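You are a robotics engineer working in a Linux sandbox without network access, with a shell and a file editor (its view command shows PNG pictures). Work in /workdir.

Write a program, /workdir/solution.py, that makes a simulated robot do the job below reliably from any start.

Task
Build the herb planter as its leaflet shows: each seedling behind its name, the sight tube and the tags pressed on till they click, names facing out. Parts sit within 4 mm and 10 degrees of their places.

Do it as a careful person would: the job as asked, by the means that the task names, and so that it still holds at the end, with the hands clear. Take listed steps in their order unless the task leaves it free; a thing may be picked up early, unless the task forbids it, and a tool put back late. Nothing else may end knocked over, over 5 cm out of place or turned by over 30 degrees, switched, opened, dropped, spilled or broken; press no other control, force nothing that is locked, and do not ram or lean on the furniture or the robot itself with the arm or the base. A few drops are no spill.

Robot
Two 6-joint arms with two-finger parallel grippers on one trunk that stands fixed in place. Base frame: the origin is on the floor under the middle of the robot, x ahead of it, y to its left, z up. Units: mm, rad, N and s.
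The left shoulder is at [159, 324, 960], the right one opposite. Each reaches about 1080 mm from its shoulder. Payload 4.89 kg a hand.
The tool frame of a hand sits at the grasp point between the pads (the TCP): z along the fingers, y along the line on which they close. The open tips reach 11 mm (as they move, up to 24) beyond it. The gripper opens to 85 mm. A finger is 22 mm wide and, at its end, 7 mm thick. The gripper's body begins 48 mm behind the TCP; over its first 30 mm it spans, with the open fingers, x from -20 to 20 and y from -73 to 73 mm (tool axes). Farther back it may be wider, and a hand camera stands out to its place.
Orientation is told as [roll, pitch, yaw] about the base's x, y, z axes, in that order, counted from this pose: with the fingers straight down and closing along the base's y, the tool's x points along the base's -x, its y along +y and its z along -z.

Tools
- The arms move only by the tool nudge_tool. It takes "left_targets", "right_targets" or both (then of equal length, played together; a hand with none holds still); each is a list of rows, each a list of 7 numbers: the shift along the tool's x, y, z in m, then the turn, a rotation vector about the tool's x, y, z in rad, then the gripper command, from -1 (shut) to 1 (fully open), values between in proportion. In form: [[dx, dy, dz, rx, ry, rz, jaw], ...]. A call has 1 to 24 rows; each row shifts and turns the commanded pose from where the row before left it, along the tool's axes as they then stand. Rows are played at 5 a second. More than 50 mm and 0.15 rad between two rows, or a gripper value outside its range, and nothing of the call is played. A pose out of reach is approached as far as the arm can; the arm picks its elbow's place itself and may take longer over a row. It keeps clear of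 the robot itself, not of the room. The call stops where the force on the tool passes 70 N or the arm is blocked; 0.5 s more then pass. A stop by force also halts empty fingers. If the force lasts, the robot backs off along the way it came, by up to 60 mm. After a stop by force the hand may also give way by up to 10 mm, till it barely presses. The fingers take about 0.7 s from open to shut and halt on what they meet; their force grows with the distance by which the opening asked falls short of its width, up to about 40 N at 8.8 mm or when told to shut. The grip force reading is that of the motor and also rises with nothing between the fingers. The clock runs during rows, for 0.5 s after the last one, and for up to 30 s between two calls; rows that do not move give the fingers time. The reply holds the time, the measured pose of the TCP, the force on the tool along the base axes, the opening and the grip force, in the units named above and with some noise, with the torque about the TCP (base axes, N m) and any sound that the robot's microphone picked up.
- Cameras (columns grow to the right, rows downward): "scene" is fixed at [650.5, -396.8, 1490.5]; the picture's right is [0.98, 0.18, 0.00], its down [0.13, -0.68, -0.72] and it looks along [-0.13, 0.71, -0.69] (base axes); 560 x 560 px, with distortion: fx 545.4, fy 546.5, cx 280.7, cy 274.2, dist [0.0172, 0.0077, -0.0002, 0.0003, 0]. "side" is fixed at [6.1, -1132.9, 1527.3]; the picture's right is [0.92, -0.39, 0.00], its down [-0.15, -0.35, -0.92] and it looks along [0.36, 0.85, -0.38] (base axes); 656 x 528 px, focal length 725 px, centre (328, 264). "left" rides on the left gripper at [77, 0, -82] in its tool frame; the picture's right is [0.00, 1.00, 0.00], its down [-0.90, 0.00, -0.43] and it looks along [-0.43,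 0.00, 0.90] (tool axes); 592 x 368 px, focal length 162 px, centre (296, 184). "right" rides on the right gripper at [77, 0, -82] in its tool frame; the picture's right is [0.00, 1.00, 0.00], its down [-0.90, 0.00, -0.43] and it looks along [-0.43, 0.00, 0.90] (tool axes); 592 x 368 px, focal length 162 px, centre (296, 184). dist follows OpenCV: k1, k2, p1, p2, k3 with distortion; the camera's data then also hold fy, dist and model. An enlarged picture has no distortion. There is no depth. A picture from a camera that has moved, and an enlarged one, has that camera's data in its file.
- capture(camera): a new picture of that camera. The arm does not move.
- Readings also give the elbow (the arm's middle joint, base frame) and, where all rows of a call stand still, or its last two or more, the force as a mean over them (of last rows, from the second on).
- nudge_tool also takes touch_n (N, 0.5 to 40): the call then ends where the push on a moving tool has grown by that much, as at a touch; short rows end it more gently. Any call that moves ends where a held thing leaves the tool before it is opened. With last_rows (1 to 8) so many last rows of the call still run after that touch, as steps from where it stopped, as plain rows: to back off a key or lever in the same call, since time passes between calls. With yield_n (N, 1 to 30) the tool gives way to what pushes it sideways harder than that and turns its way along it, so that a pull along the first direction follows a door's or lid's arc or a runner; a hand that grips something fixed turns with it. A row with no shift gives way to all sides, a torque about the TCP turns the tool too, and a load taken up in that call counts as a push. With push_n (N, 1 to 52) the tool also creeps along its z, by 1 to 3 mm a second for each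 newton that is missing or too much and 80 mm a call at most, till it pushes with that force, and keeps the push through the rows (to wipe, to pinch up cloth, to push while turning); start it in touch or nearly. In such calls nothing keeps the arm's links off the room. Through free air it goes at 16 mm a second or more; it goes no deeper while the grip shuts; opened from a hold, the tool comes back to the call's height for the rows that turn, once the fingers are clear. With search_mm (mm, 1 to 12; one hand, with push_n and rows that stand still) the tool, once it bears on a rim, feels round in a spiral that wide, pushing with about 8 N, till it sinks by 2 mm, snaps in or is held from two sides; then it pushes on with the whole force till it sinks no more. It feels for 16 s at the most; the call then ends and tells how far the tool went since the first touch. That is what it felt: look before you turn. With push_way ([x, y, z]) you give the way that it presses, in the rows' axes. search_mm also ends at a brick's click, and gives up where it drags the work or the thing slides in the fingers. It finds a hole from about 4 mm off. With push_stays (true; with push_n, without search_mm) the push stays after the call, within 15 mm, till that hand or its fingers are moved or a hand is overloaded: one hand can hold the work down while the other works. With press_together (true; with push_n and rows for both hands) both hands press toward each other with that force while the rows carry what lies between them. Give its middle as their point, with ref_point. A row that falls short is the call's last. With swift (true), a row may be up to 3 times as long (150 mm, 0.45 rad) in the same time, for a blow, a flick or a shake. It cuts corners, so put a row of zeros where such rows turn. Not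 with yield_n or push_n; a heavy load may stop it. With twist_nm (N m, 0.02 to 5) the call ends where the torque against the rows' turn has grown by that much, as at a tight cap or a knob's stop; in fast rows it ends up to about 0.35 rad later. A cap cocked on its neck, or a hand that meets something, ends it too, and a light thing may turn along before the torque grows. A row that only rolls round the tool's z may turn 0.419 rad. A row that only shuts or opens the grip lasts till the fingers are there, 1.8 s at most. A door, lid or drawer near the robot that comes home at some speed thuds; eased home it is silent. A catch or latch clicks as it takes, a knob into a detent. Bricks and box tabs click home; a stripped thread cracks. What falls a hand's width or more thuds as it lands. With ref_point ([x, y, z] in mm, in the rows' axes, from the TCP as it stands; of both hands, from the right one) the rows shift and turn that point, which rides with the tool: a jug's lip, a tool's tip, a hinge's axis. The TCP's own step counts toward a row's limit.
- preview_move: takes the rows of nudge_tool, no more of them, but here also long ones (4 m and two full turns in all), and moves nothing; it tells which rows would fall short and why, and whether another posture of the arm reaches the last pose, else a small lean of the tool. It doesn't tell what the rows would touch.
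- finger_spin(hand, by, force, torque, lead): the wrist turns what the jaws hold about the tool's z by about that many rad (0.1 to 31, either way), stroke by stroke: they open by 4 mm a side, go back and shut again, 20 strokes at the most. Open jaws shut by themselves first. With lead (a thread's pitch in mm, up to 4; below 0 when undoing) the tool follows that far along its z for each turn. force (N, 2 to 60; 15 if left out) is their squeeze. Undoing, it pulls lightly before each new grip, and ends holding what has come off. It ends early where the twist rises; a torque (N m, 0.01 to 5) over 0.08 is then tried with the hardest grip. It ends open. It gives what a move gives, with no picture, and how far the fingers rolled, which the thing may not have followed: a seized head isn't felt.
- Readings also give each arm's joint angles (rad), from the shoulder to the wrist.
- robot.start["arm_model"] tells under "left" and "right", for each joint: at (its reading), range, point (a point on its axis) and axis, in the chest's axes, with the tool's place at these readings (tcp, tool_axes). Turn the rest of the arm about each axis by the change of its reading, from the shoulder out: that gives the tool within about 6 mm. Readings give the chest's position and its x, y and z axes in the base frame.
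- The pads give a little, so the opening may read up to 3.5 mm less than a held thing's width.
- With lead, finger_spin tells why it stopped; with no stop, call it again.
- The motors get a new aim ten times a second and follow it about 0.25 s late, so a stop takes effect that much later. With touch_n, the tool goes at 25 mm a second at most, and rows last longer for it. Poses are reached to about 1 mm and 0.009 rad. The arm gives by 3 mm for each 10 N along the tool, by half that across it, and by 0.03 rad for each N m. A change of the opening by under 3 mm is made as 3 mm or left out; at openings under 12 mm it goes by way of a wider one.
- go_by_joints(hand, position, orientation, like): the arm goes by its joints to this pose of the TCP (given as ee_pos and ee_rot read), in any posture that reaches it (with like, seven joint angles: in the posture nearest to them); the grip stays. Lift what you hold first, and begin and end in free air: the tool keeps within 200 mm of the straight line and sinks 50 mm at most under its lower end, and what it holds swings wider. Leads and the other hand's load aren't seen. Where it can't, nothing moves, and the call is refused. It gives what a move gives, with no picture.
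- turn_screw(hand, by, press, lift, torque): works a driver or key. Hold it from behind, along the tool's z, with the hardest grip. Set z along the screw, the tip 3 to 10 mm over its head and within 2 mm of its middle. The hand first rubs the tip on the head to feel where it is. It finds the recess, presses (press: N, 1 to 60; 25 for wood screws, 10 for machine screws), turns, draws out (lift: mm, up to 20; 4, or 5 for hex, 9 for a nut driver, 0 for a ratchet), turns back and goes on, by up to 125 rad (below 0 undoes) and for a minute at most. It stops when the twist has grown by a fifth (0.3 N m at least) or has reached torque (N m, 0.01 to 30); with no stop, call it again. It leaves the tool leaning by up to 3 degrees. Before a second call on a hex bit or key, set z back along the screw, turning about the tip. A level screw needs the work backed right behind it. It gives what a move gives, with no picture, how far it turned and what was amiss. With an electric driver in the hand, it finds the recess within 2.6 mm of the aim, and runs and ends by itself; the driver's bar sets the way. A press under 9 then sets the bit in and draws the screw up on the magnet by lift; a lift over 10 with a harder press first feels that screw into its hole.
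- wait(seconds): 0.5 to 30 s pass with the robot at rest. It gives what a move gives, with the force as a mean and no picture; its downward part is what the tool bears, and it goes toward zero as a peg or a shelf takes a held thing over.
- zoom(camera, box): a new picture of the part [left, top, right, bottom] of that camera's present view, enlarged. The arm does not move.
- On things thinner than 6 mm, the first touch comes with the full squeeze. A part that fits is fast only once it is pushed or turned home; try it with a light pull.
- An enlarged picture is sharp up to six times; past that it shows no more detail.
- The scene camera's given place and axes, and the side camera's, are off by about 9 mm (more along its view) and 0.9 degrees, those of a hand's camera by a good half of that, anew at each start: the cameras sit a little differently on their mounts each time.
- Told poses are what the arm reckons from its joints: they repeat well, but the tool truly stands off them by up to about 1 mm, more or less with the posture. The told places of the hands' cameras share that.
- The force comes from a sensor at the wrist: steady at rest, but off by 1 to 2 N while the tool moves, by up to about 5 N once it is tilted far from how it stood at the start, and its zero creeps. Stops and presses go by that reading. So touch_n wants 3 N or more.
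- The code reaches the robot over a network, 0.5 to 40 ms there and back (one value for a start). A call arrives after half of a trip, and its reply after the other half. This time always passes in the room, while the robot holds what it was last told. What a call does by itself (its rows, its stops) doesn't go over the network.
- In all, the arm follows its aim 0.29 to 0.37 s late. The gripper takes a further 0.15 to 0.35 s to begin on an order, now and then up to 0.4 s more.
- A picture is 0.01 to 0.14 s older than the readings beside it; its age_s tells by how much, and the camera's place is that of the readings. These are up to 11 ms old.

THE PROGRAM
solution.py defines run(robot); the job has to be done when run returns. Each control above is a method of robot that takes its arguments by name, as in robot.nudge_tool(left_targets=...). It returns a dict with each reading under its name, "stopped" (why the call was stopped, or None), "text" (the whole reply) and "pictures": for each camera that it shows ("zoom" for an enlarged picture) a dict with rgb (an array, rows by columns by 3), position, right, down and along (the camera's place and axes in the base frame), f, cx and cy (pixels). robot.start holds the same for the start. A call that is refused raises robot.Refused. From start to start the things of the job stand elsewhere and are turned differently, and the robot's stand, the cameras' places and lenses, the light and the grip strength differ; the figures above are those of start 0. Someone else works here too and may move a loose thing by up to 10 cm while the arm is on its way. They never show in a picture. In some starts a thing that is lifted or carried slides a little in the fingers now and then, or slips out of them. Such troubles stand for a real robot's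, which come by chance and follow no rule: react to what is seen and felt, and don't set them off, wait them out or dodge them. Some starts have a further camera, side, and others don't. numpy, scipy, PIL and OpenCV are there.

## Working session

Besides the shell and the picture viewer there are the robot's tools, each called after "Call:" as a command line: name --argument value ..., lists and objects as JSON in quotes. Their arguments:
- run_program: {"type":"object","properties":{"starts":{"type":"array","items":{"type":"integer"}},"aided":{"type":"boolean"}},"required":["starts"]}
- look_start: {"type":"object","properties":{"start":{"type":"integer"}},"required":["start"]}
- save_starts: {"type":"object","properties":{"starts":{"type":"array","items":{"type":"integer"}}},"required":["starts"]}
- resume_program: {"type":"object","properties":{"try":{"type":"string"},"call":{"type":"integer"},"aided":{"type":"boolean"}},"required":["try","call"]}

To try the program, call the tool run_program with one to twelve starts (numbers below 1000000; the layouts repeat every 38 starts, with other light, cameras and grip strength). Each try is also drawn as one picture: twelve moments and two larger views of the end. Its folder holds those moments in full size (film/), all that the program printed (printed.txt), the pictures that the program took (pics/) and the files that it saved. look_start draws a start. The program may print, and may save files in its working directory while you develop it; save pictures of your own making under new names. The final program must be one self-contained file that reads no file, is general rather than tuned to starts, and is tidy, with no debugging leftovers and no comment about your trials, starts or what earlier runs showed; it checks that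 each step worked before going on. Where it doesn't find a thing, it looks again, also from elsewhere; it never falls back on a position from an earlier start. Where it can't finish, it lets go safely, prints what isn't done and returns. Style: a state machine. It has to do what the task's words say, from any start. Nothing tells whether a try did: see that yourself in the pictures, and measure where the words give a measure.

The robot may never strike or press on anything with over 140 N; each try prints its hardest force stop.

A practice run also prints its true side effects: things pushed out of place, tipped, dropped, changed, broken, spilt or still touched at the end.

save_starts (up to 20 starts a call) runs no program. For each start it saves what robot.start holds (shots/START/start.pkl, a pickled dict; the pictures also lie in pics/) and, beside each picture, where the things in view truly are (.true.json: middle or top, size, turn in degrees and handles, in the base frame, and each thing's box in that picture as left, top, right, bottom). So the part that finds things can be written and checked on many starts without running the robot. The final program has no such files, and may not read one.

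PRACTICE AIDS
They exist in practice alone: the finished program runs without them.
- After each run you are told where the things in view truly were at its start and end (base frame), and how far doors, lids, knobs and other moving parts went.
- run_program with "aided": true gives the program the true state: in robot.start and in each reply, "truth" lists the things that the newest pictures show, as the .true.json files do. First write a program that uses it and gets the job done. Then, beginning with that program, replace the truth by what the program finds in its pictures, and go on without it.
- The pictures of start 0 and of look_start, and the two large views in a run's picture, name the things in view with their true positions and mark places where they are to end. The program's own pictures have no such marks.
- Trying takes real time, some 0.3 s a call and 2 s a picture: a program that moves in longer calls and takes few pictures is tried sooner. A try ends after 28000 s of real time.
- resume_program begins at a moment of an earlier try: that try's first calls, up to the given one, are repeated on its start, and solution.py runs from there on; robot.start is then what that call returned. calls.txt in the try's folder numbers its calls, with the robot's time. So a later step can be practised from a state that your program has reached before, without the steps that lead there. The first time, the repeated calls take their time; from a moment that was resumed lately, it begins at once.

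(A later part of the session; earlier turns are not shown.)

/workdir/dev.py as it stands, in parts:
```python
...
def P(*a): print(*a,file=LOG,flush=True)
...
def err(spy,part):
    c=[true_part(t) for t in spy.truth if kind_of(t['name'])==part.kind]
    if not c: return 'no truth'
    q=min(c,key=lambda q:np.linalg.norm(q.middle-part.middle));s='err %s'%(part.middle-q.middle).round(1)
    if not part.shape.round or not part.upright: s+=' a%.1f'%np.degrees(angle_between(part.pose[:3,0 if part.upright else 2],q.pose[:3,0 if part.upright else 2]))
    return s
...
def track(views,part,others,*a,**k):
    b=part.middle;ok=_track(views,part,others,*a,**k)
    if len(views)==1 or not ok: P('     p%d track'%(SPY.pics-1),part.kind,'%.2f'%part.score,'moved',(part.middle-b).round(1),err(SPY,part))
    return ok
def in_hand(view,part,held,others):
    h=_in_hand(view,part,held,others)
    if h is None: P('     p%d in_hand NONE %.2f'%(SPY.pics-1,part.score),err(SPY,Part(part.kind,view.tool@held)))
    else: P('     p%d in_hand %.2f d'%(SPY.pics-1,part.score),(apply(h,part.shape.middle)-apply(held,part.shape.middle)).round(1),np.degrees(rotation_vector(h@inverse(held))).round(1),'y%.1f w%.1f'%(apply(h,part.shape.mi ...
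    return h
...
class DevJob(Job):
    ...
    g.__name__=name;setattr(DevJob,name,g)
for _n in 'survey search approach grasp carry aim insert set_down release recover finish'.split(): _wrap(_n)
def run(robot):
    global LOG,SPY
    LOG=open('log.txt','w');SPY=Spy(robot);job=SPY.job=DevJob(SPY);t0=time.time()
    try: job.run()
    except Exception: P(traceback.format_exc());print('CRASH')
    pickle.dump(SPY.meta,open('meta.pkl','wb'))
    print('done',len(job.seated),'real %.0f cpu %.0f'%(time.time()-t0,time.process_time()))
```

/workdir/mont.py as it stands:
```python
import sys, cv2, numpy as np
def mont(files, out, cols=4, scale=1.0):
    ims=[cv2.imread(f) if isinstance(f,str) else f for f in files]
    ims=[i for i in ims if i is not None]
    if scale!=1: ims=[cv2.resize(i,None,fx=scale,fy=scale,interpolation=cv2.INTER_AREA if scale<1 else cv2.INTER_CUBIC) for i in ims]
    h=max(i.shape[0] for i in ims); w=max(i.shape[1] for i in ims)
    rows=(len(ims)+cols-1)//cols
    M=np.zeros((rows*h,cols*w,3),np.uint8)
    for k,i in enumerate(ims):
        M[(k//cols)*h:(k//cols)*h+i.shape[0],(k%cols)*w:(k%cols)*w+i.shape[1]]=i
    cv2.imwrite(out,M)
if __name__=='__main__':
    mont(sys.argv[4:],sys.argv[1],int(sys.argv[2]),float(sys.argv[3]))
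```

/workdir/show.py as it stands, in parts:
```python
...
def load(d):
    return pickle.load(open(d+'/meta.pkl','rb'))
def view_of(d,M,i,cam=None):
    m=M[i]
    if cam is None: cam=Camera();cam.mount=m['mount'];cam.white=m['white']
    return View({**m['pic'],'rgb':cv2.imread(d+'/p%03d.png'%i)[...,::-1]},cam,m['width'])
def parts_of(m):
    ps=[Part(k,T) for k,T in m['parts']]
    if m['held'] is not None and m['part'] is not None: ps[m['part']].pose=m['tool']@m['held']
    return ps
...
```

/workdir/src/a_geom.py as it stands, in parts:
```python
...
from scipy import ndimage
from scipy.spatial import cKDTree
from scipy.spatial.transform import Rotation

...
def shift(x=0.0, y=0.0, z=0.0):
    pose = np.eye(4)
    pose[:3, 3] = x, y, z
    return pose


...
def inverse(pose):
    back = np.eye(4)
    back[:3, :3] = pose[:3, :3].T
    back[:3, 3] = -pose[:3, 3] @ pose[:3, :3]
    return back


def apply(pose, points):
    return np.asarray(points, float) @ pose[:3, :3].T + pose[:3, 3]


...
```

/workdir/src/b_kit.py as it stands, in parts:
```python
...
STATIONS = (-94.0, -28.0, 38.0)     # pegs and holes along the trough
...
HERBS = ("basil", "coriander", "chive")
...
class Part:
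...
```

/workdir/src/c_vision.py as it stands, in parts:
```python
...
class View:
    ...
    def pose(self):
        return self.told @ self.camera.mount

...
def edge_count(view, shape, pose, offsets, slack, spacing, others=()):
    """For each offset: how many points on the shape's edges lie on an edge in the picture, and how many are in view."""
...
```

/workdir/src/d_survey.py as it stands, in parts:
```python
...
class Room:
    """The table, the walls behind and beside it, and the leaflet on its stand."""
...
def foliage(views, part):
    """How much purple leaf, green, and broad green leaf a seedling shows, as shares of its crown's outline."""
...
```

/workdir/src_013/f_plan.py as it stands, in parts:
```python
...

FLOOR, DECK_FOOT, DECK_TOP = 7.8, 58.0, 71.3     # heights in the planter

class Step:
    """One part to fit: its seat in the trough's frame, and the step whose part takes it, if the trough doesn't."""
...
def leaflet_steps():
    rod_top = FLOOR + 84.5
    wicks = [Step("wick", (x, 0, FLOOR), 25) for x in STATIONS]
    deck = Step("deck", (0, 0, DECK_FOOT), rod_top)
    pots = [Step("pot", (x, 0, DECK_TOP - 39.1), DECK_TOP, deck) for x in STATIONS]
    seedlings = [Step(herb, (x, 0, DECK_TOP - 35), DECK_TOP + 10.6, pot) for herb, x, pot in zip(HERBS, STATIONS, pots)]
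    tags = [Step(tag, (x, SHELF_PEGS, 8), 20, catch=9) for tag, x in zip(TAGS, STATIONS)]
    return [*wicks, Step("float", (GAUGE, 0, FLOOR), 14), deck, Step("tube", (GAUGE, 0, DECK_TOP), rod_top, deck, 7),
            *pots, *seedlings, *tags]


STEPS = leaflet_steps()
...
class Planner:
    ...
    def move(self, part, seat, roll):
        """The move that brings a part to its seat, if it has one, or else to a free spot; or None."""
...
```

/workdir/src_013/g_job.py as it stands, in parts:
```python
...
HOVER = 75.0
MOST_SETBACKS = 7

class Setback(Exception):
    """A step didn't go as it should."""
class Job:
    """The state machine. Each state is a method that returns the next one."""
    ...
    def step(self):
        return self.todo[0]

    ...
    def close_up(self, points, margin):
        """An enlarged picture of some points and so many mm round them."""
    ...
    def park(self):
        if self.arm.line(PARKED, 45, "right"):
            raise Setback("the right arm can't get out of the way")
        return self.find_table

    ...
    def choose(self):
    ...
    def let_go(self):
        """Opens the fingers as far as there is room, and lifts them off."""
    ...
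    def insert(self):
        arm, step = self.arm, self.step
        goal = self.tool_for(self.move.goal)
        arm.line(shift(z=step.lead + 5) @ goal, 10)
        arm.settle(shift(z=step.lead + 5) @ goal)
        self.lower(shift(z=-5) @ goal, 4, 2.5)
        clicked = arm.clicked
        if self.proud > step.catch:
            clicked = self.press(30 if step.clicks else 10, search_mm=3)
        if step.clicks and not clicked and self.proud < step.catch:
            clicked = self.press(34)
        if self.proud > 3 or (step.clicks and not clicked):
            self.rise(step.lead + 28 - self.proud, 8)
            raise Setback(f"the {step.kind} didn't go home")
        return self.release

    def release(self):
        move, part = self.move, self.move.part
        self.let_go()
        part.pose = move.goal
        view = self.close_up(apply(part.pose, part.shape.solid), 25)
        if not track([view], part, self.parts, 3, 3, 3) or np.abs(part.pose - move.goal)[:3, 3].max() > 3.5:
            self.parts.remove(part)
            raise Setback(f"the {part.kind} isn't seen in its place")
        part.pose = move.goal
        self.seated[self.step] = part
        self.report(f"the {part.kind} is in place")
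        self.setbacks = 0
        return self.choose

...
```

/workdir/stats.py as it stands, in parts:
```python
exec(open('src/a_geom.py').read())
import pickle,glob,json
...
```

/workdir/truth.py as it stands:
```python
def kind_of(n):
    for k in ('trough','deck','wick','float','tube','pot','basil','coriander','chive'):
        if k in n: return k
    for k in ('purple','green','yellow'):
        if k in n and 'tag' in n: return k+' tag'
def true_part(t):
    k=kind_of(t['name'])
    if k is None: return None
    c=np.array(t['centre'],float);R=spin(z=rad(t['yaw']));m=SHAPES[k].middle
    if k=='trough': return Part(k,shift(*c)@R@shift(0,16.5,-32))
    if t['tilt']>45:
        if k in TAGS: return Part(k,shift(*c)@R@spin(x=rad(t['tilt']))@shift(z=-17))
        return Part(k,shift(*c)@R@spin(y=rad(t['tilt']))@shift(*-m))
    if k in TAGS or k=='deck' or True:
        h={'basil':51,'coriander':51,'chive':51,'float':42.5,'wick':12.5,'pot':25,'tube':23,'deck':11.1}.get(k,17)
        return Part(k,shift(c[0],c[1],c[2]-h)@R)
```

```bash
cd /workdir && sed -n 60,113p runs/013_start0/log.txt; sed -n 87,106p runs/013_start31/log.txt; cat t_over.py; python3 show.py 013_31 68 69 70 71 74 75 cols=3 scale=0.8
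```

```text
     p49 in_hand 0.94 d [-0.  -0.4 -0. ] [-0.  -0.1 -0. ] y0.1 w24.5 err [ 0.1  0.5 -0.4]
     p50 track deck 1.00 moved [-1.7 -2.4  0. ] err [-0.   0.1  0.2] a0.2
     #288 {'touch_n': 4} TOUCH [] off [ 0.4 -0.4  2.1] F [-0.1, -0.3, 0.2] w 24.5
     #289 {'push_n': 34}  ['heard: snap'] off [ 0.9 -0.1 -0.6] F [-4.1, -0.1, 27.3] w 24.5
     p51 track tube 0.83 moved [ 0.2 -0.   0.4] err [ 0.2  0.  -0.2]
** 415 s the tube is in place
  plan #293 pot [519. 443.] final tilt 0>0 open 74 merit 7.9
     p52 track pot 0.98 moved [ 0.3 -0.  -0. ] err [-0.1  0.4  0.1]
     p53 track pot 0.97 moved [0.3 0.2 0. ] err [0.2 0.6 0.1]
     p54 in_hand 0.97 d [ 0.   0.2 -0.5] [-0.  -0.1  0. ] y0.2 w51.3 err [ 0.8  0.3 -0.8]
     p55 in_hand 0.89 d [ 0.1  0.  -0.1] [-0.  0.  0.] y0.2 w51.3 err [ 1.2  0.4 -0.7]
     p56 track deck 0.97 moved [ 0.1  0.4 -0. ] err [0.1 0.6 0.2] a0.1
     #322 {'touch_n': 4} TOUCH [] off [-0.   0.1  1.3] F [0.5, 0.5, 0.1] w 51.3
     p57 track pot 0.92 moved [-0.2  0.5  0.5] err [ 0.2  0.1 -0.2]
** 457 s the pot is in place
  plan #326 pot [590. 590.] final tilt 30>30 open 74 merit 3.1
     p58 track pot 0.95 moved [0.2 0.4 0. ] err [0.3 1.1 0.1]
     p59 track pot 0.92 moved [0.3 0.3 0. ] err [0.6 1.4 0.1]
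     p60 in_hand 0.92 d [-0.6  0.1 -0.5] [-0.  -0.5  0. ] y0.1 w51.3 err [ 1.2  2.2 -0.4]
     p61 in_hand 0.93 d [1.9 0.1 0.8] [ 0.   2.5 -0. ] y0.2 w50.7 err [1.1 0.1 0.3]
     p62 track deck 0.97 moved [ 0.  -0.2 -0. ] err [0.1 0.4 0.2] a0.1
     #355 {'touch_n': 4} TOUCH [] off [ 0.6 -0.4  2. ] F [-0.7, -1.0, -2.3] w 50.7
     p63 track pot 0.85 moved [-0.1 -0.2  0.9] err [0.9 0.2 0.1]
** 500 s the pot is in place
  plan #359 pot [835. 607.] stage tilt 37>37 open 65 merit -2.2
     p64 track pot 0.97 moved [ 0.3 -0.  -0. ] err [0.8 0.9 0.1]
     p65 track pot 0.98 moved [-0.2 -0.1  0. ] err [0.5 0.9 0.1]
     p66 in_hand 0.99 d [ 0.2  0.2 -0.8] [-0.  -0.5 -0. ] y0.2 w51.7 err [ 0.5  0.5 -0.3]
     p67 in_hand 1.00 d [-0.5  0.1 -0.4] [-0.  -0.9  0. ] y0.3 w51.3 err [ 0.7  0.8 -0.6]
     #382 {'touch_n': 3} TOUCH [] off [ 0.2 -0.4  1.1] F [1.2, 1.4, 2.2] w 51.3
  plan #384 pot [598. 389.] final tilt 0>0 open 74 merit 8.0
     p68 track pot 0.98 moved [-0.3 -0.3 -0. ] err [0.7 0.7 0.1]
     p69 track pot 0.96 moved [ 0.1 -0.1  0. ] err [0.8 0.6 0.1]
     p70 in_hand 0.96 d [ 0.1  0.2 -0.4] [-0. -0.  0.] y0.2 w50.7 err [ 0.6  0.4 -0.6]
     p71 in_hand 0.86 d [ 0.  0. -0.] [-0. -0. -0.] y0.2 w50.7 err [ 0.2  0.4 -0.2]
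     p72 track deck 0.96 moved [-0.1 -0.1 -0. ] err [-0.   0.3  0.2] a0.1
     #413 {'touch_n': 4} TOUCH [] off [ 0.3 -0.6  1.4] F [-0.4, -0.2, 0.9] w 50.7
     p73 track pot 0.88 moved [ 0.3 -0.6  0.8] err [-0.   0.7  0.1]
** 580 s the pot is in place
  plan #417 basil [646.  75.] final tilt 0>0 open 58 merit 8.0
     p74 track basil 0.99 moved [-0.2  0.1  0. ] err [-0.3  0.9  0.1]
     p75 track basil 1.00 moved [-0.  -0.1  0. ] err [-0.3  0.9  0.1]
     p76 in_hand 1.00 d [ 0.1 -0.1 -2.8] [ 0.   0.3 -0. ] y-0.1 w37.1 err [0.5 0.4 2.2]
     p77 in_hand 1.00 d [ 0.1 -0.   0.2] [ 0.   0.2 -0. ] y-0.1 w37.1 err [ 0.  -0.1  2.1]
     p78 track pot 0.89 moved [0.1 0.5 0. ] err [ 0.2  0.8 -0.7]
     #446 {'touch_n': 4} TOUCH [] off [0.  0.1 3.1] F [0.5, 0.0, 1.0] w 37.1
     #447 {'push_n': 10, 'search_mm': 3}  ['the left tool went since the first touch: [-0.4, -3.9, -0.1]'] off [ 0.2 -3.4  3. ] F [1.2, 4.4, 6.3] w 37.1
** 637 s setback in insert: the basil didn't go home
     p79 in_hand 1.00 d [0.2 0.  0.2] [0.  0.3 0. ] y-0.1 w37.1 err [ 0.2 -0.2  1.9]
     p80 track pot 0.89 moved [-0.2 -2.6  0. ] err [ 1.   0.2 -0.7]
     #463 {'touch_n': 4} TOUCH [] off [0.5 0.3 3. ] F [-0.4, -0.4, 0.7] w 37.1
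     #464 {'push_n': 10, 'search_mm': 3}  ['the left tool went since the first touch: [-2.1, -0.6, 0.1]'] off [-0.9 -0.3  2.9] F [0.5, 3.4, 9.0] w 37.1
     p81 track basil -0.15 moved [0. 0. 0.] err [ 1.   0.2 -0.6]
** 678 s setback in release: the basil isn't seen in its place
  plan #369 basil [677. -55.] final tilt 0>0 open 58 merit 8.0
     p66 track basil 0.99 moved [-0.3  0.   0. ] err [ 0.5 -0.7  0.2]
     p67 track basil 0.97 moved [0.  0.1 0. ] err [ 0.5 -0.6  0.2]
     p68 in_hand 1.00 d [ 0.1 -0.1 -3.8] [0.  0.2 0. ] y-0.1 w37.2 err [-0.1 -0.6  3.1]
     p69 in_hand 1.00 d [ 0.1 -0.   0.2] [-0.   0.2  0. ] y-0.1 w37.2 err [-0.7  0.1  3.4]
     p70 track pot 0.83 moved [ 0.6 -1.   0. ] err [ 0.4 -0.4 -0.6]
     #398 {'touch_n': 4} TOUCH [] off [-0.4  0.2  4.5] F [-0.2, -0.2, 1.2] w 37.2
     #399 {'push_n': 10, 'search_mm': 3}  ['the left tool went since the first touch: [1.4, -2.1, 0.1]'] off [ 1.6 -1.6  4.6] F [1.9, 3.4, 5.9] w 37.2
** 570 s setback in insert: the basil didn't go home
     p71 in_hand 0.99 d [ 0.1 -0.   1.2] [-0.   0.2  0. ] y-0.1 w37.2 err [-0.2 -0.   1.8]
     p72 track pot 0.83 moved [ 1.  -1.4  0. ] err [ 0.4  0.1 -0.6]
     #415 {'touch_n': 4} TOUCH [] off [0.3 0.2 3.2] F [0.1, 0.0, 0.8] w 37.2
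     #416 {'push_n': 10, 'search_mm': 3}  ['the left tool went since the first touch: [-2.2, 2.9, 0.0]'] off [-1.5  2.5  3.1] F [-0.7, -3.1, 8.7] w 37.2
** 609 s setback in insert: the basil didn't go home
     p73 in_hand 0.99 d [ 0.2 -0.   0.3] [-0.   0.3 -0. ] y-0.1 w37.2 err [ 0.3 -0.1  2. ]
     p74 track pot 0.85 moved [-1.4  2.8  0. ] err [ 0.9 -0.  -0.6]
     #432 {'touch_n': 4} TOUCH [] off [ 0.5 -0.2  3. ] F [0.4, -0.5, 1.0] w 37.2
     #433 {'push_n': 10, 'search_mm': 3}  ['the left tool went since the first touch: [-2.6, -1.2, 0.0]'] off [-1.1 -1.8  2.7] F [2.1, -1.9, 6.6] w 37.2
     p75 track basil -0.15 moved [0. 0. 0.] err [ 1.9  2.  -0.5]
** 650 s setback in release: the basil isn't seen in its place
exec(open('show.py').read().split("if __name__")[0])
def big(view,parts,box=None,k=2,cols=((255,0,255),(0,255,255),(255,255,0)),others=()):
    im=cv2.resize(np.ascontiguousarray((255*(view.rgb[...,::-1]/255)**0.6).astype(np.uint8)),None,fx=k,fy=k,interpolation=cv2.INTER_CUBIC)
    for p,c in zip(parts,cols):
        for pts,n,_ in outlines(view,p.shape,p.pose,1.2,True,others):
            px=view.project(apply(p.pose,pts))[0]
            for u in px[view.shows(px)]: cv2.circle(im,(int(round((u[0]+.5)*k-.5)),int(round((u[1]+.5)*k-.5))),1,c,-1)
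    if box: im=im[box[1]*k:box[3]*k,box[0]*k:box[2]*k]
    return im
def run(r):
    d='runs/'+r.replace('_','_start');return d,load(d)
```

View /workdir/v/a.png

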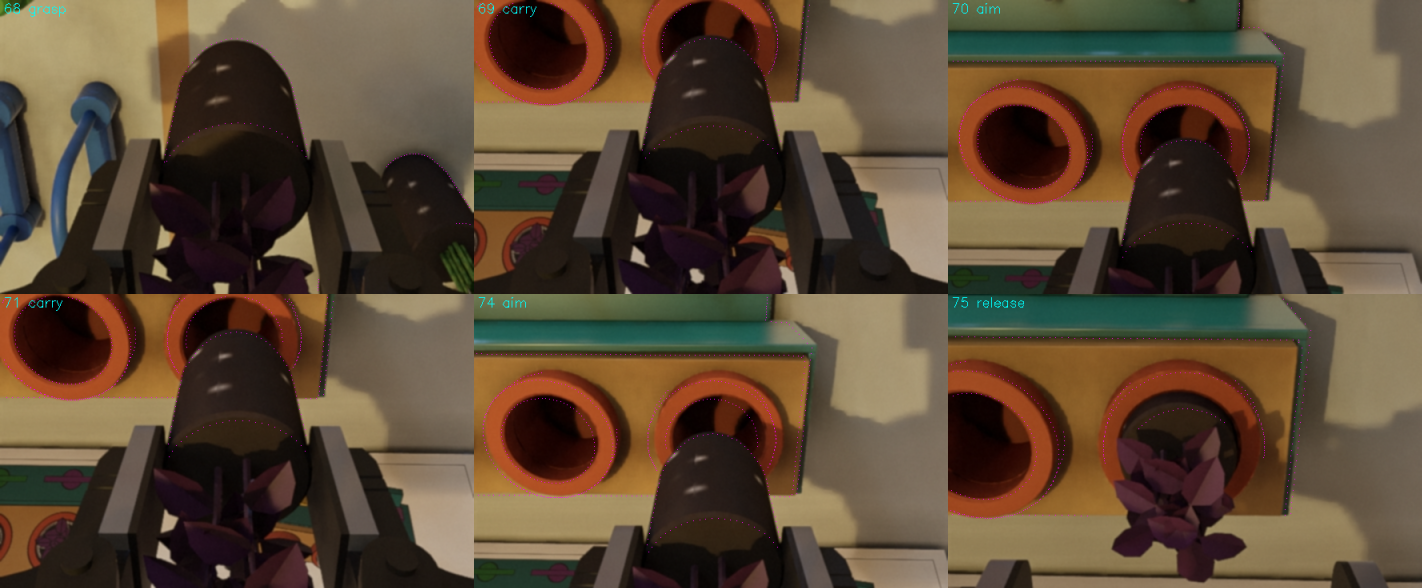

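```bash
cd /workdir && cat > t_rel.py <<'E'
exec(open('t_over.py').read())
for d in sorted(glob.glob('runs/013*')):
    M=load(d)
    for i,m in enumerate(M):
        if m['state']=='release' and m['part'] is not None and m['parts'][m['part']][0] in HERBS:
            ps=parts_of(m);p=ps[m['part']];v=view_of(d,M,i)
            pot=min([q for q in ps if q.kind=='pot'],key=lambda q:np.linalg.norm(q.middle-p.middle))
            b=pot.middle;okp=track([v],pot,ps,4,3);p.pose=pot.pose@shift(z=4.2)
            g=p.pose.copy();ok=track([v],p,ps,2,3,2)
            tot,seen=edge_count(v,p.shape,g,np.array([(0,0,z) for z in range(-4,14,2)],float),0.8,1.5,[q for q in ps if q is not p])
            print(d,i,okp,'%.2f'%pot.score,(pot.middle-b).round(1),ok,'%.2f'%p.score,(p.pose-g)[:3,3].round(1),(tot/np.maximum(seen,1)).round(2),seen[0],foliage([v],p).round(2))
E
python3 t_rel.py
```

```text
runs/013_start0 81 True 0.91 [-1.   1.3  0. ] False -0.15 [0. 0. 0.] [0.94 1.   1.   0.7  0.41 0.17 0.12 0.25 0.27] 16.0 [0.72 0.   0.  ]
runs/013_start1 85 True 0.88 [0.1 0.2 0. ] False -0.15 [0. 0. 0.] [0.98 0.89 1.   1.   0.74 0.37 0.36 0.35 0.3 ] 20.0 [0.7 0.  0. ]
runs/013_start31 75 True 0.83 [-1.  -1.6  0. ] False -0.15 [0. 0. 0.] [0.99 0.95 0.56 0.38 0.16 0.17 0.2  0.28 0.41] 20.0 [0.72 0.   0.  ]
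runs/013_start6 79 True 0.83 [-0.2 -0.1  0. ] False -0.15 [0. 0. 0.] [0.92 0.85 1.   1.   0.56 0.33 0.24 0.21 0.23] 20.0 [0.7 0.  0. ]
runs/013_start7 71 True 0.88 [0.1 0.1 0. ] False -0.15 [0. 0. 0.] [0.97 1.   1.   0.66 0.47 0.39 0.29 0.23 0.23] 14.0 [0.76 0.   0.  ]
runs/013_start9 75 True 0.87 [-0.3  0.1  0. ] False -0.15 [0. 0. 0.] [0.98 0.89 1.   0.95 0.37 0.26 0.1  0.13 0.13] 16.0 [0.76 0.   0.  ]
```

```bash
cd /workdir && ls runs/013_start0 | grep -v "^p[0-9]" ; sed -n 414,420p runs/013_start0/calls.txt | cut -c1-200; head -3 runs/013_start0/calls.txt | cut -c1-200; cat runs/013_start0/printed.txt | cut -c1-300 | tail -30
```

```text
calls.txt
film
film.png
log.txt
meta.pkl
pics
printed.txt
solution.py
414 577.1 s nudge_tool
415 578.9 s nudge_tool
416 579.9 s wait
417 579.9 s zoom
418 583.8 s nudge_tool
419 584.8 s nudge_tool
420 585.9 s nudge_tool
1 3.1 s nudge_tool
2 5.2 s nudge_tool
3 6.2 s wait
done 9 real 1812 cpu 156
```

```bash
cd /workdir && python3 - <<'E'
import re
def sub(f,a,b):
    s=open(f).read();assert s.count(a)==1,(f,a,s.count(a));open(f,'w').write(s.replace(a,b))
sub('src/a_geom.py','from scipy.spatial import cKDTree\n','')
sub('src/f_plan.py','''    wicks = [Step("wick", (x, 0, FLOOR), 25) for x in STATIONS]''','''    wicks = [Step("wick", (x, 0, FLOOR), 25, catch=8) for x in STATIONS]''')
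sub('src/f_plan.py','''    pots = [Step("pot", (x, 0, DECK_TOP - 39.1), DECK_TOP, deck) for x in STATIONS]
    seedlings = [Step(herb, (x, 0, DECK_TOP - 35), DECK_TOP + 10.6, pot) for herb, x, pot in zip(HERBS, STATIONS, pots)]''',
'''    pots = [Step("pot", (x, 0, POT_FOOT), DECK_TOP, deck, 10) for x in STATIONS]
    seedlings = [Step(herb, (x, 0, POT_FOOT + 4), POT_FOOT + 49.7, pot, 12) for herb, x, pot in zip(HERBS, STATIONS, pots)]''')
sub('src/f_plan.py','FLOOR, DECK_FOOT, DECK_TOP = 7.8, 58.0, 71.3 ','FLOOR, POT_FOOT, DECK_FOOT, DECK_TOP = 7.8, 32.8, 58.0, 71.3 ')
sub('src/c_vision.py','''def in_hand(view''','''def plug_shows(view, seedling, others):
    """Whether the top of a seedling's plug is seen where its pose puts it, under its leaves."""
    offsets = np.array([(x, y, z) for x in (-0.8, 0, 0.8) for y in (-0.8, 0, 0.8) for z in (-2, 0, 1.5)])
    others = [other for other in others if other is not seedling]
    total, seen = edge_count(view, seedling.shape, seedling.pose, offsets, 0.8, 1.0, others)
    seedling.score = (total / np.maximum(seen, 12)).max()
    return seedling.score > 0.5 and foliage([view], seedling).max() > 0.12


def in_hand(view''')
sub('src/g_job.py','''        if self.proud > 3 or (step.clicks and not clicked):''','''        if self.proud > step.catch or (step.clicks and not clicked):''')
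sub('src/g_job.py','''        move, part = self.move, self.move.part
        self.let_go()
        part.pose = move.goal
        view = self.close_up(apply(part.pose, part.shape.solid), 25)
        if not track([view], part, self.parts, 3, 3, 3) or np.abs(part.pose - move.goal)[:3, 3].max() > 3.5:
            self.parts.remove(part)
            raise Setback(f"the {part.kind} isn't seen in its place")
        part.pose = move.goal
        self.seated[self.step] = part
''','''        move, part = self.move, self.move.part
        self.let_go()
        part.pose = move.goal
        view = self.close_up(apply(part.pose, np.vstack([piece.vertices for piece in part.shape.pieces])), 22)
        if not self.sits(view, self.step, part):
            self.parts.remove(part)
            raise Setback(f"the {part.kind} isn't seen in its place")
        self.seated[self.step] = part
''')
sub('src/g_job.py','''    def release(self):''','''    def sits(self, view, step, part):
        """Whether a picture shows a part in its seat."""
        if part.kind in HERBS:
            pot = self.seated[step.guide]
            found = Part("pot", pot.pose)
            if not track([view], found, [other for other in self.parts if other is not pot], 4):
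                return False
            return plug_shows(view, Part(part.kind, found.pose @ inverse(pot.pose) @ part.pose),
                              [other for other in self.parts if other is not part])
        found = Part(part.kind, part.pose)
        return track([view], found, [other for other in self.parts if other is not part], 3, 3, 3) \\
            and np.abs(found.pose - part.pose)[:3, 3].max() < 3.5

    def release(self):''')
# dev: snapshots + resume
s=open('dev.py').read()
s=s.replace("for _n in 'survey search","""SNAP={}
def _choose(s):
    SNAP[SPY.n]=dict(parts=[(q.kind,q.pose) for q in s.parts],room=(s.room.front,s.room.left,s.room.level,s.room.leaflet),mount=s.camera.mount,white=s.camera.white,
        seated={STEPS.index(k):s.parts.index(q) for k,q in s.seated.items()},opening=s.arm.opening)
    return Job.choose(s)
_choose.__name__='choose';DevJob.choose=_choose
def _park(s):
    import os
    if s.arm.reading['time']<1: return Job.park(s)
    d,n=open('/workdir/resume.txt').read().split();m=pickle.load(open('/workdir/runs/%s/snap.pkl'%d,'rb'))[int(n)];SPY.n=int(n)
    s.room=Room(*m['room'][:3]);s.room.leaflet=m['room'][3];s.parts[:]=[Part(*p) for p in m['parts']];s.trough=s.parts[0];s.planner=Planner(s.room,s.parts)
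    s.camera.mount,s.camera.white,s.arm.opening=m['mount'],m['white'],m['opening'];s.seated={STEPS[k]:s.parts[i] for k,i in m['seated'].items()}
    return s.choose
_park.__name__='park';DevJob.park=_park
_plug=plug_shows
def plug_shows(view,p,others):
    ok=_plug(view,p,others);P('     plug %.2f'%p.score,foliage([view],p).round(2),err(SPY,p));return ok
for _n in 'survey search""")
s=s.replace("    pickle.dump(SPY.meta","    pickle.dump(SNAP,open('snap.pkl','wb'));pickle.dump(SPY.meta")
open('dev.py','w').write(s)
E
sed -i 's/^MOST_SETBACKS = 7/MOST_SETBACKS = 3/' src/g_job.py; python3 build.py g truth.py dev.py; python3 t_world.py
```

```text
0 -0.021578676757813085  | pot behind -4 side 62 wall 44 | chive behind 14 side 122 wall 648
1 0.003068575043353213  | pot behind 12 side 71 wall 73
2 0.012995655297202383  | pot behind 133 side 80 wall 74 NONE | chive behind 28 side 36 wall 610
4 0.06429513641271449  | pot behind 3 side 99 wall 102
5 0.019512898529234636  | pot behind 20 side 68 wall 102
8 0.00421127195252246  | pot behind 33 side 69 wall 76 NONE
9 0.0015158678116084894  | pot behind 83 side 80 wall 101 NONE
10 -0.0013728794781015044  | chive behind 17 side 90 wall 628
11 est  | coriander behind 5 side 18 wall 568 | chive behind 69 side 77 wall 627
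12 est  | pot behind 48 side 100 wall 66 | pot behind 6 side -4 wall 170 | coriander behind -2 side -29 wall 557 | chive behind 35 side 38 wall 624
13 guess  | pot behind 13 side 11 wall 125 NONE
14 0.026990358938037796  | pot behind 67 side 80 wall 85 NONE
15 0.01783873635798618  | pot behind 58 side 68 wall 76 NONE
17 est  | pot behind 89 side 3 wall 70 NONE
19 est  | pot behind 96 side 62 wall 74 NONE
21 -0.0003505168824248796  | pot behind 32 side 64 wall 81 | chive behind 2 side 62 wall 627
22 guess  | pot behind 6 side 51 wall 85
23 -0.0024086170867267313  | wick behind 10 side 55 wall 76
25 guess  | chive behind -5 side 82 wall 638
26 guess  | pot behind 75 side 37 wall 99 NONE
28 est  | pot behind -1 side 36 wall 76 | chive behind 10 side 96 wall 628
29 est  | chive behind -3 side 144 wall 667 | float behind 35 side 37 wall 66
30 est  | pot behind 0 side 174 wall 28 | pot behind 5 side 74 wall 128 | coriander behind 13 side -78 wall 544 | chive behind 7 side 44 wall 666 | float behind 30 side -109 wall 311 NONE
31 -0.0061105114055100395  | chive behind -16 side 58 wall 586
32 guess  | wick behind 36 side 28 wall 108 NONE
33 guess  | pot behind 95 side 47 wall 89 NONE
34 guess  | pot behind 96 side 48 wall 88 NONE
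35 est  | pot behind 119 side 75 wall 58 NONE
36 est  | pot behind 46 side 63 wall 76 NONE | chive behind 13 side 95 wall 654
```

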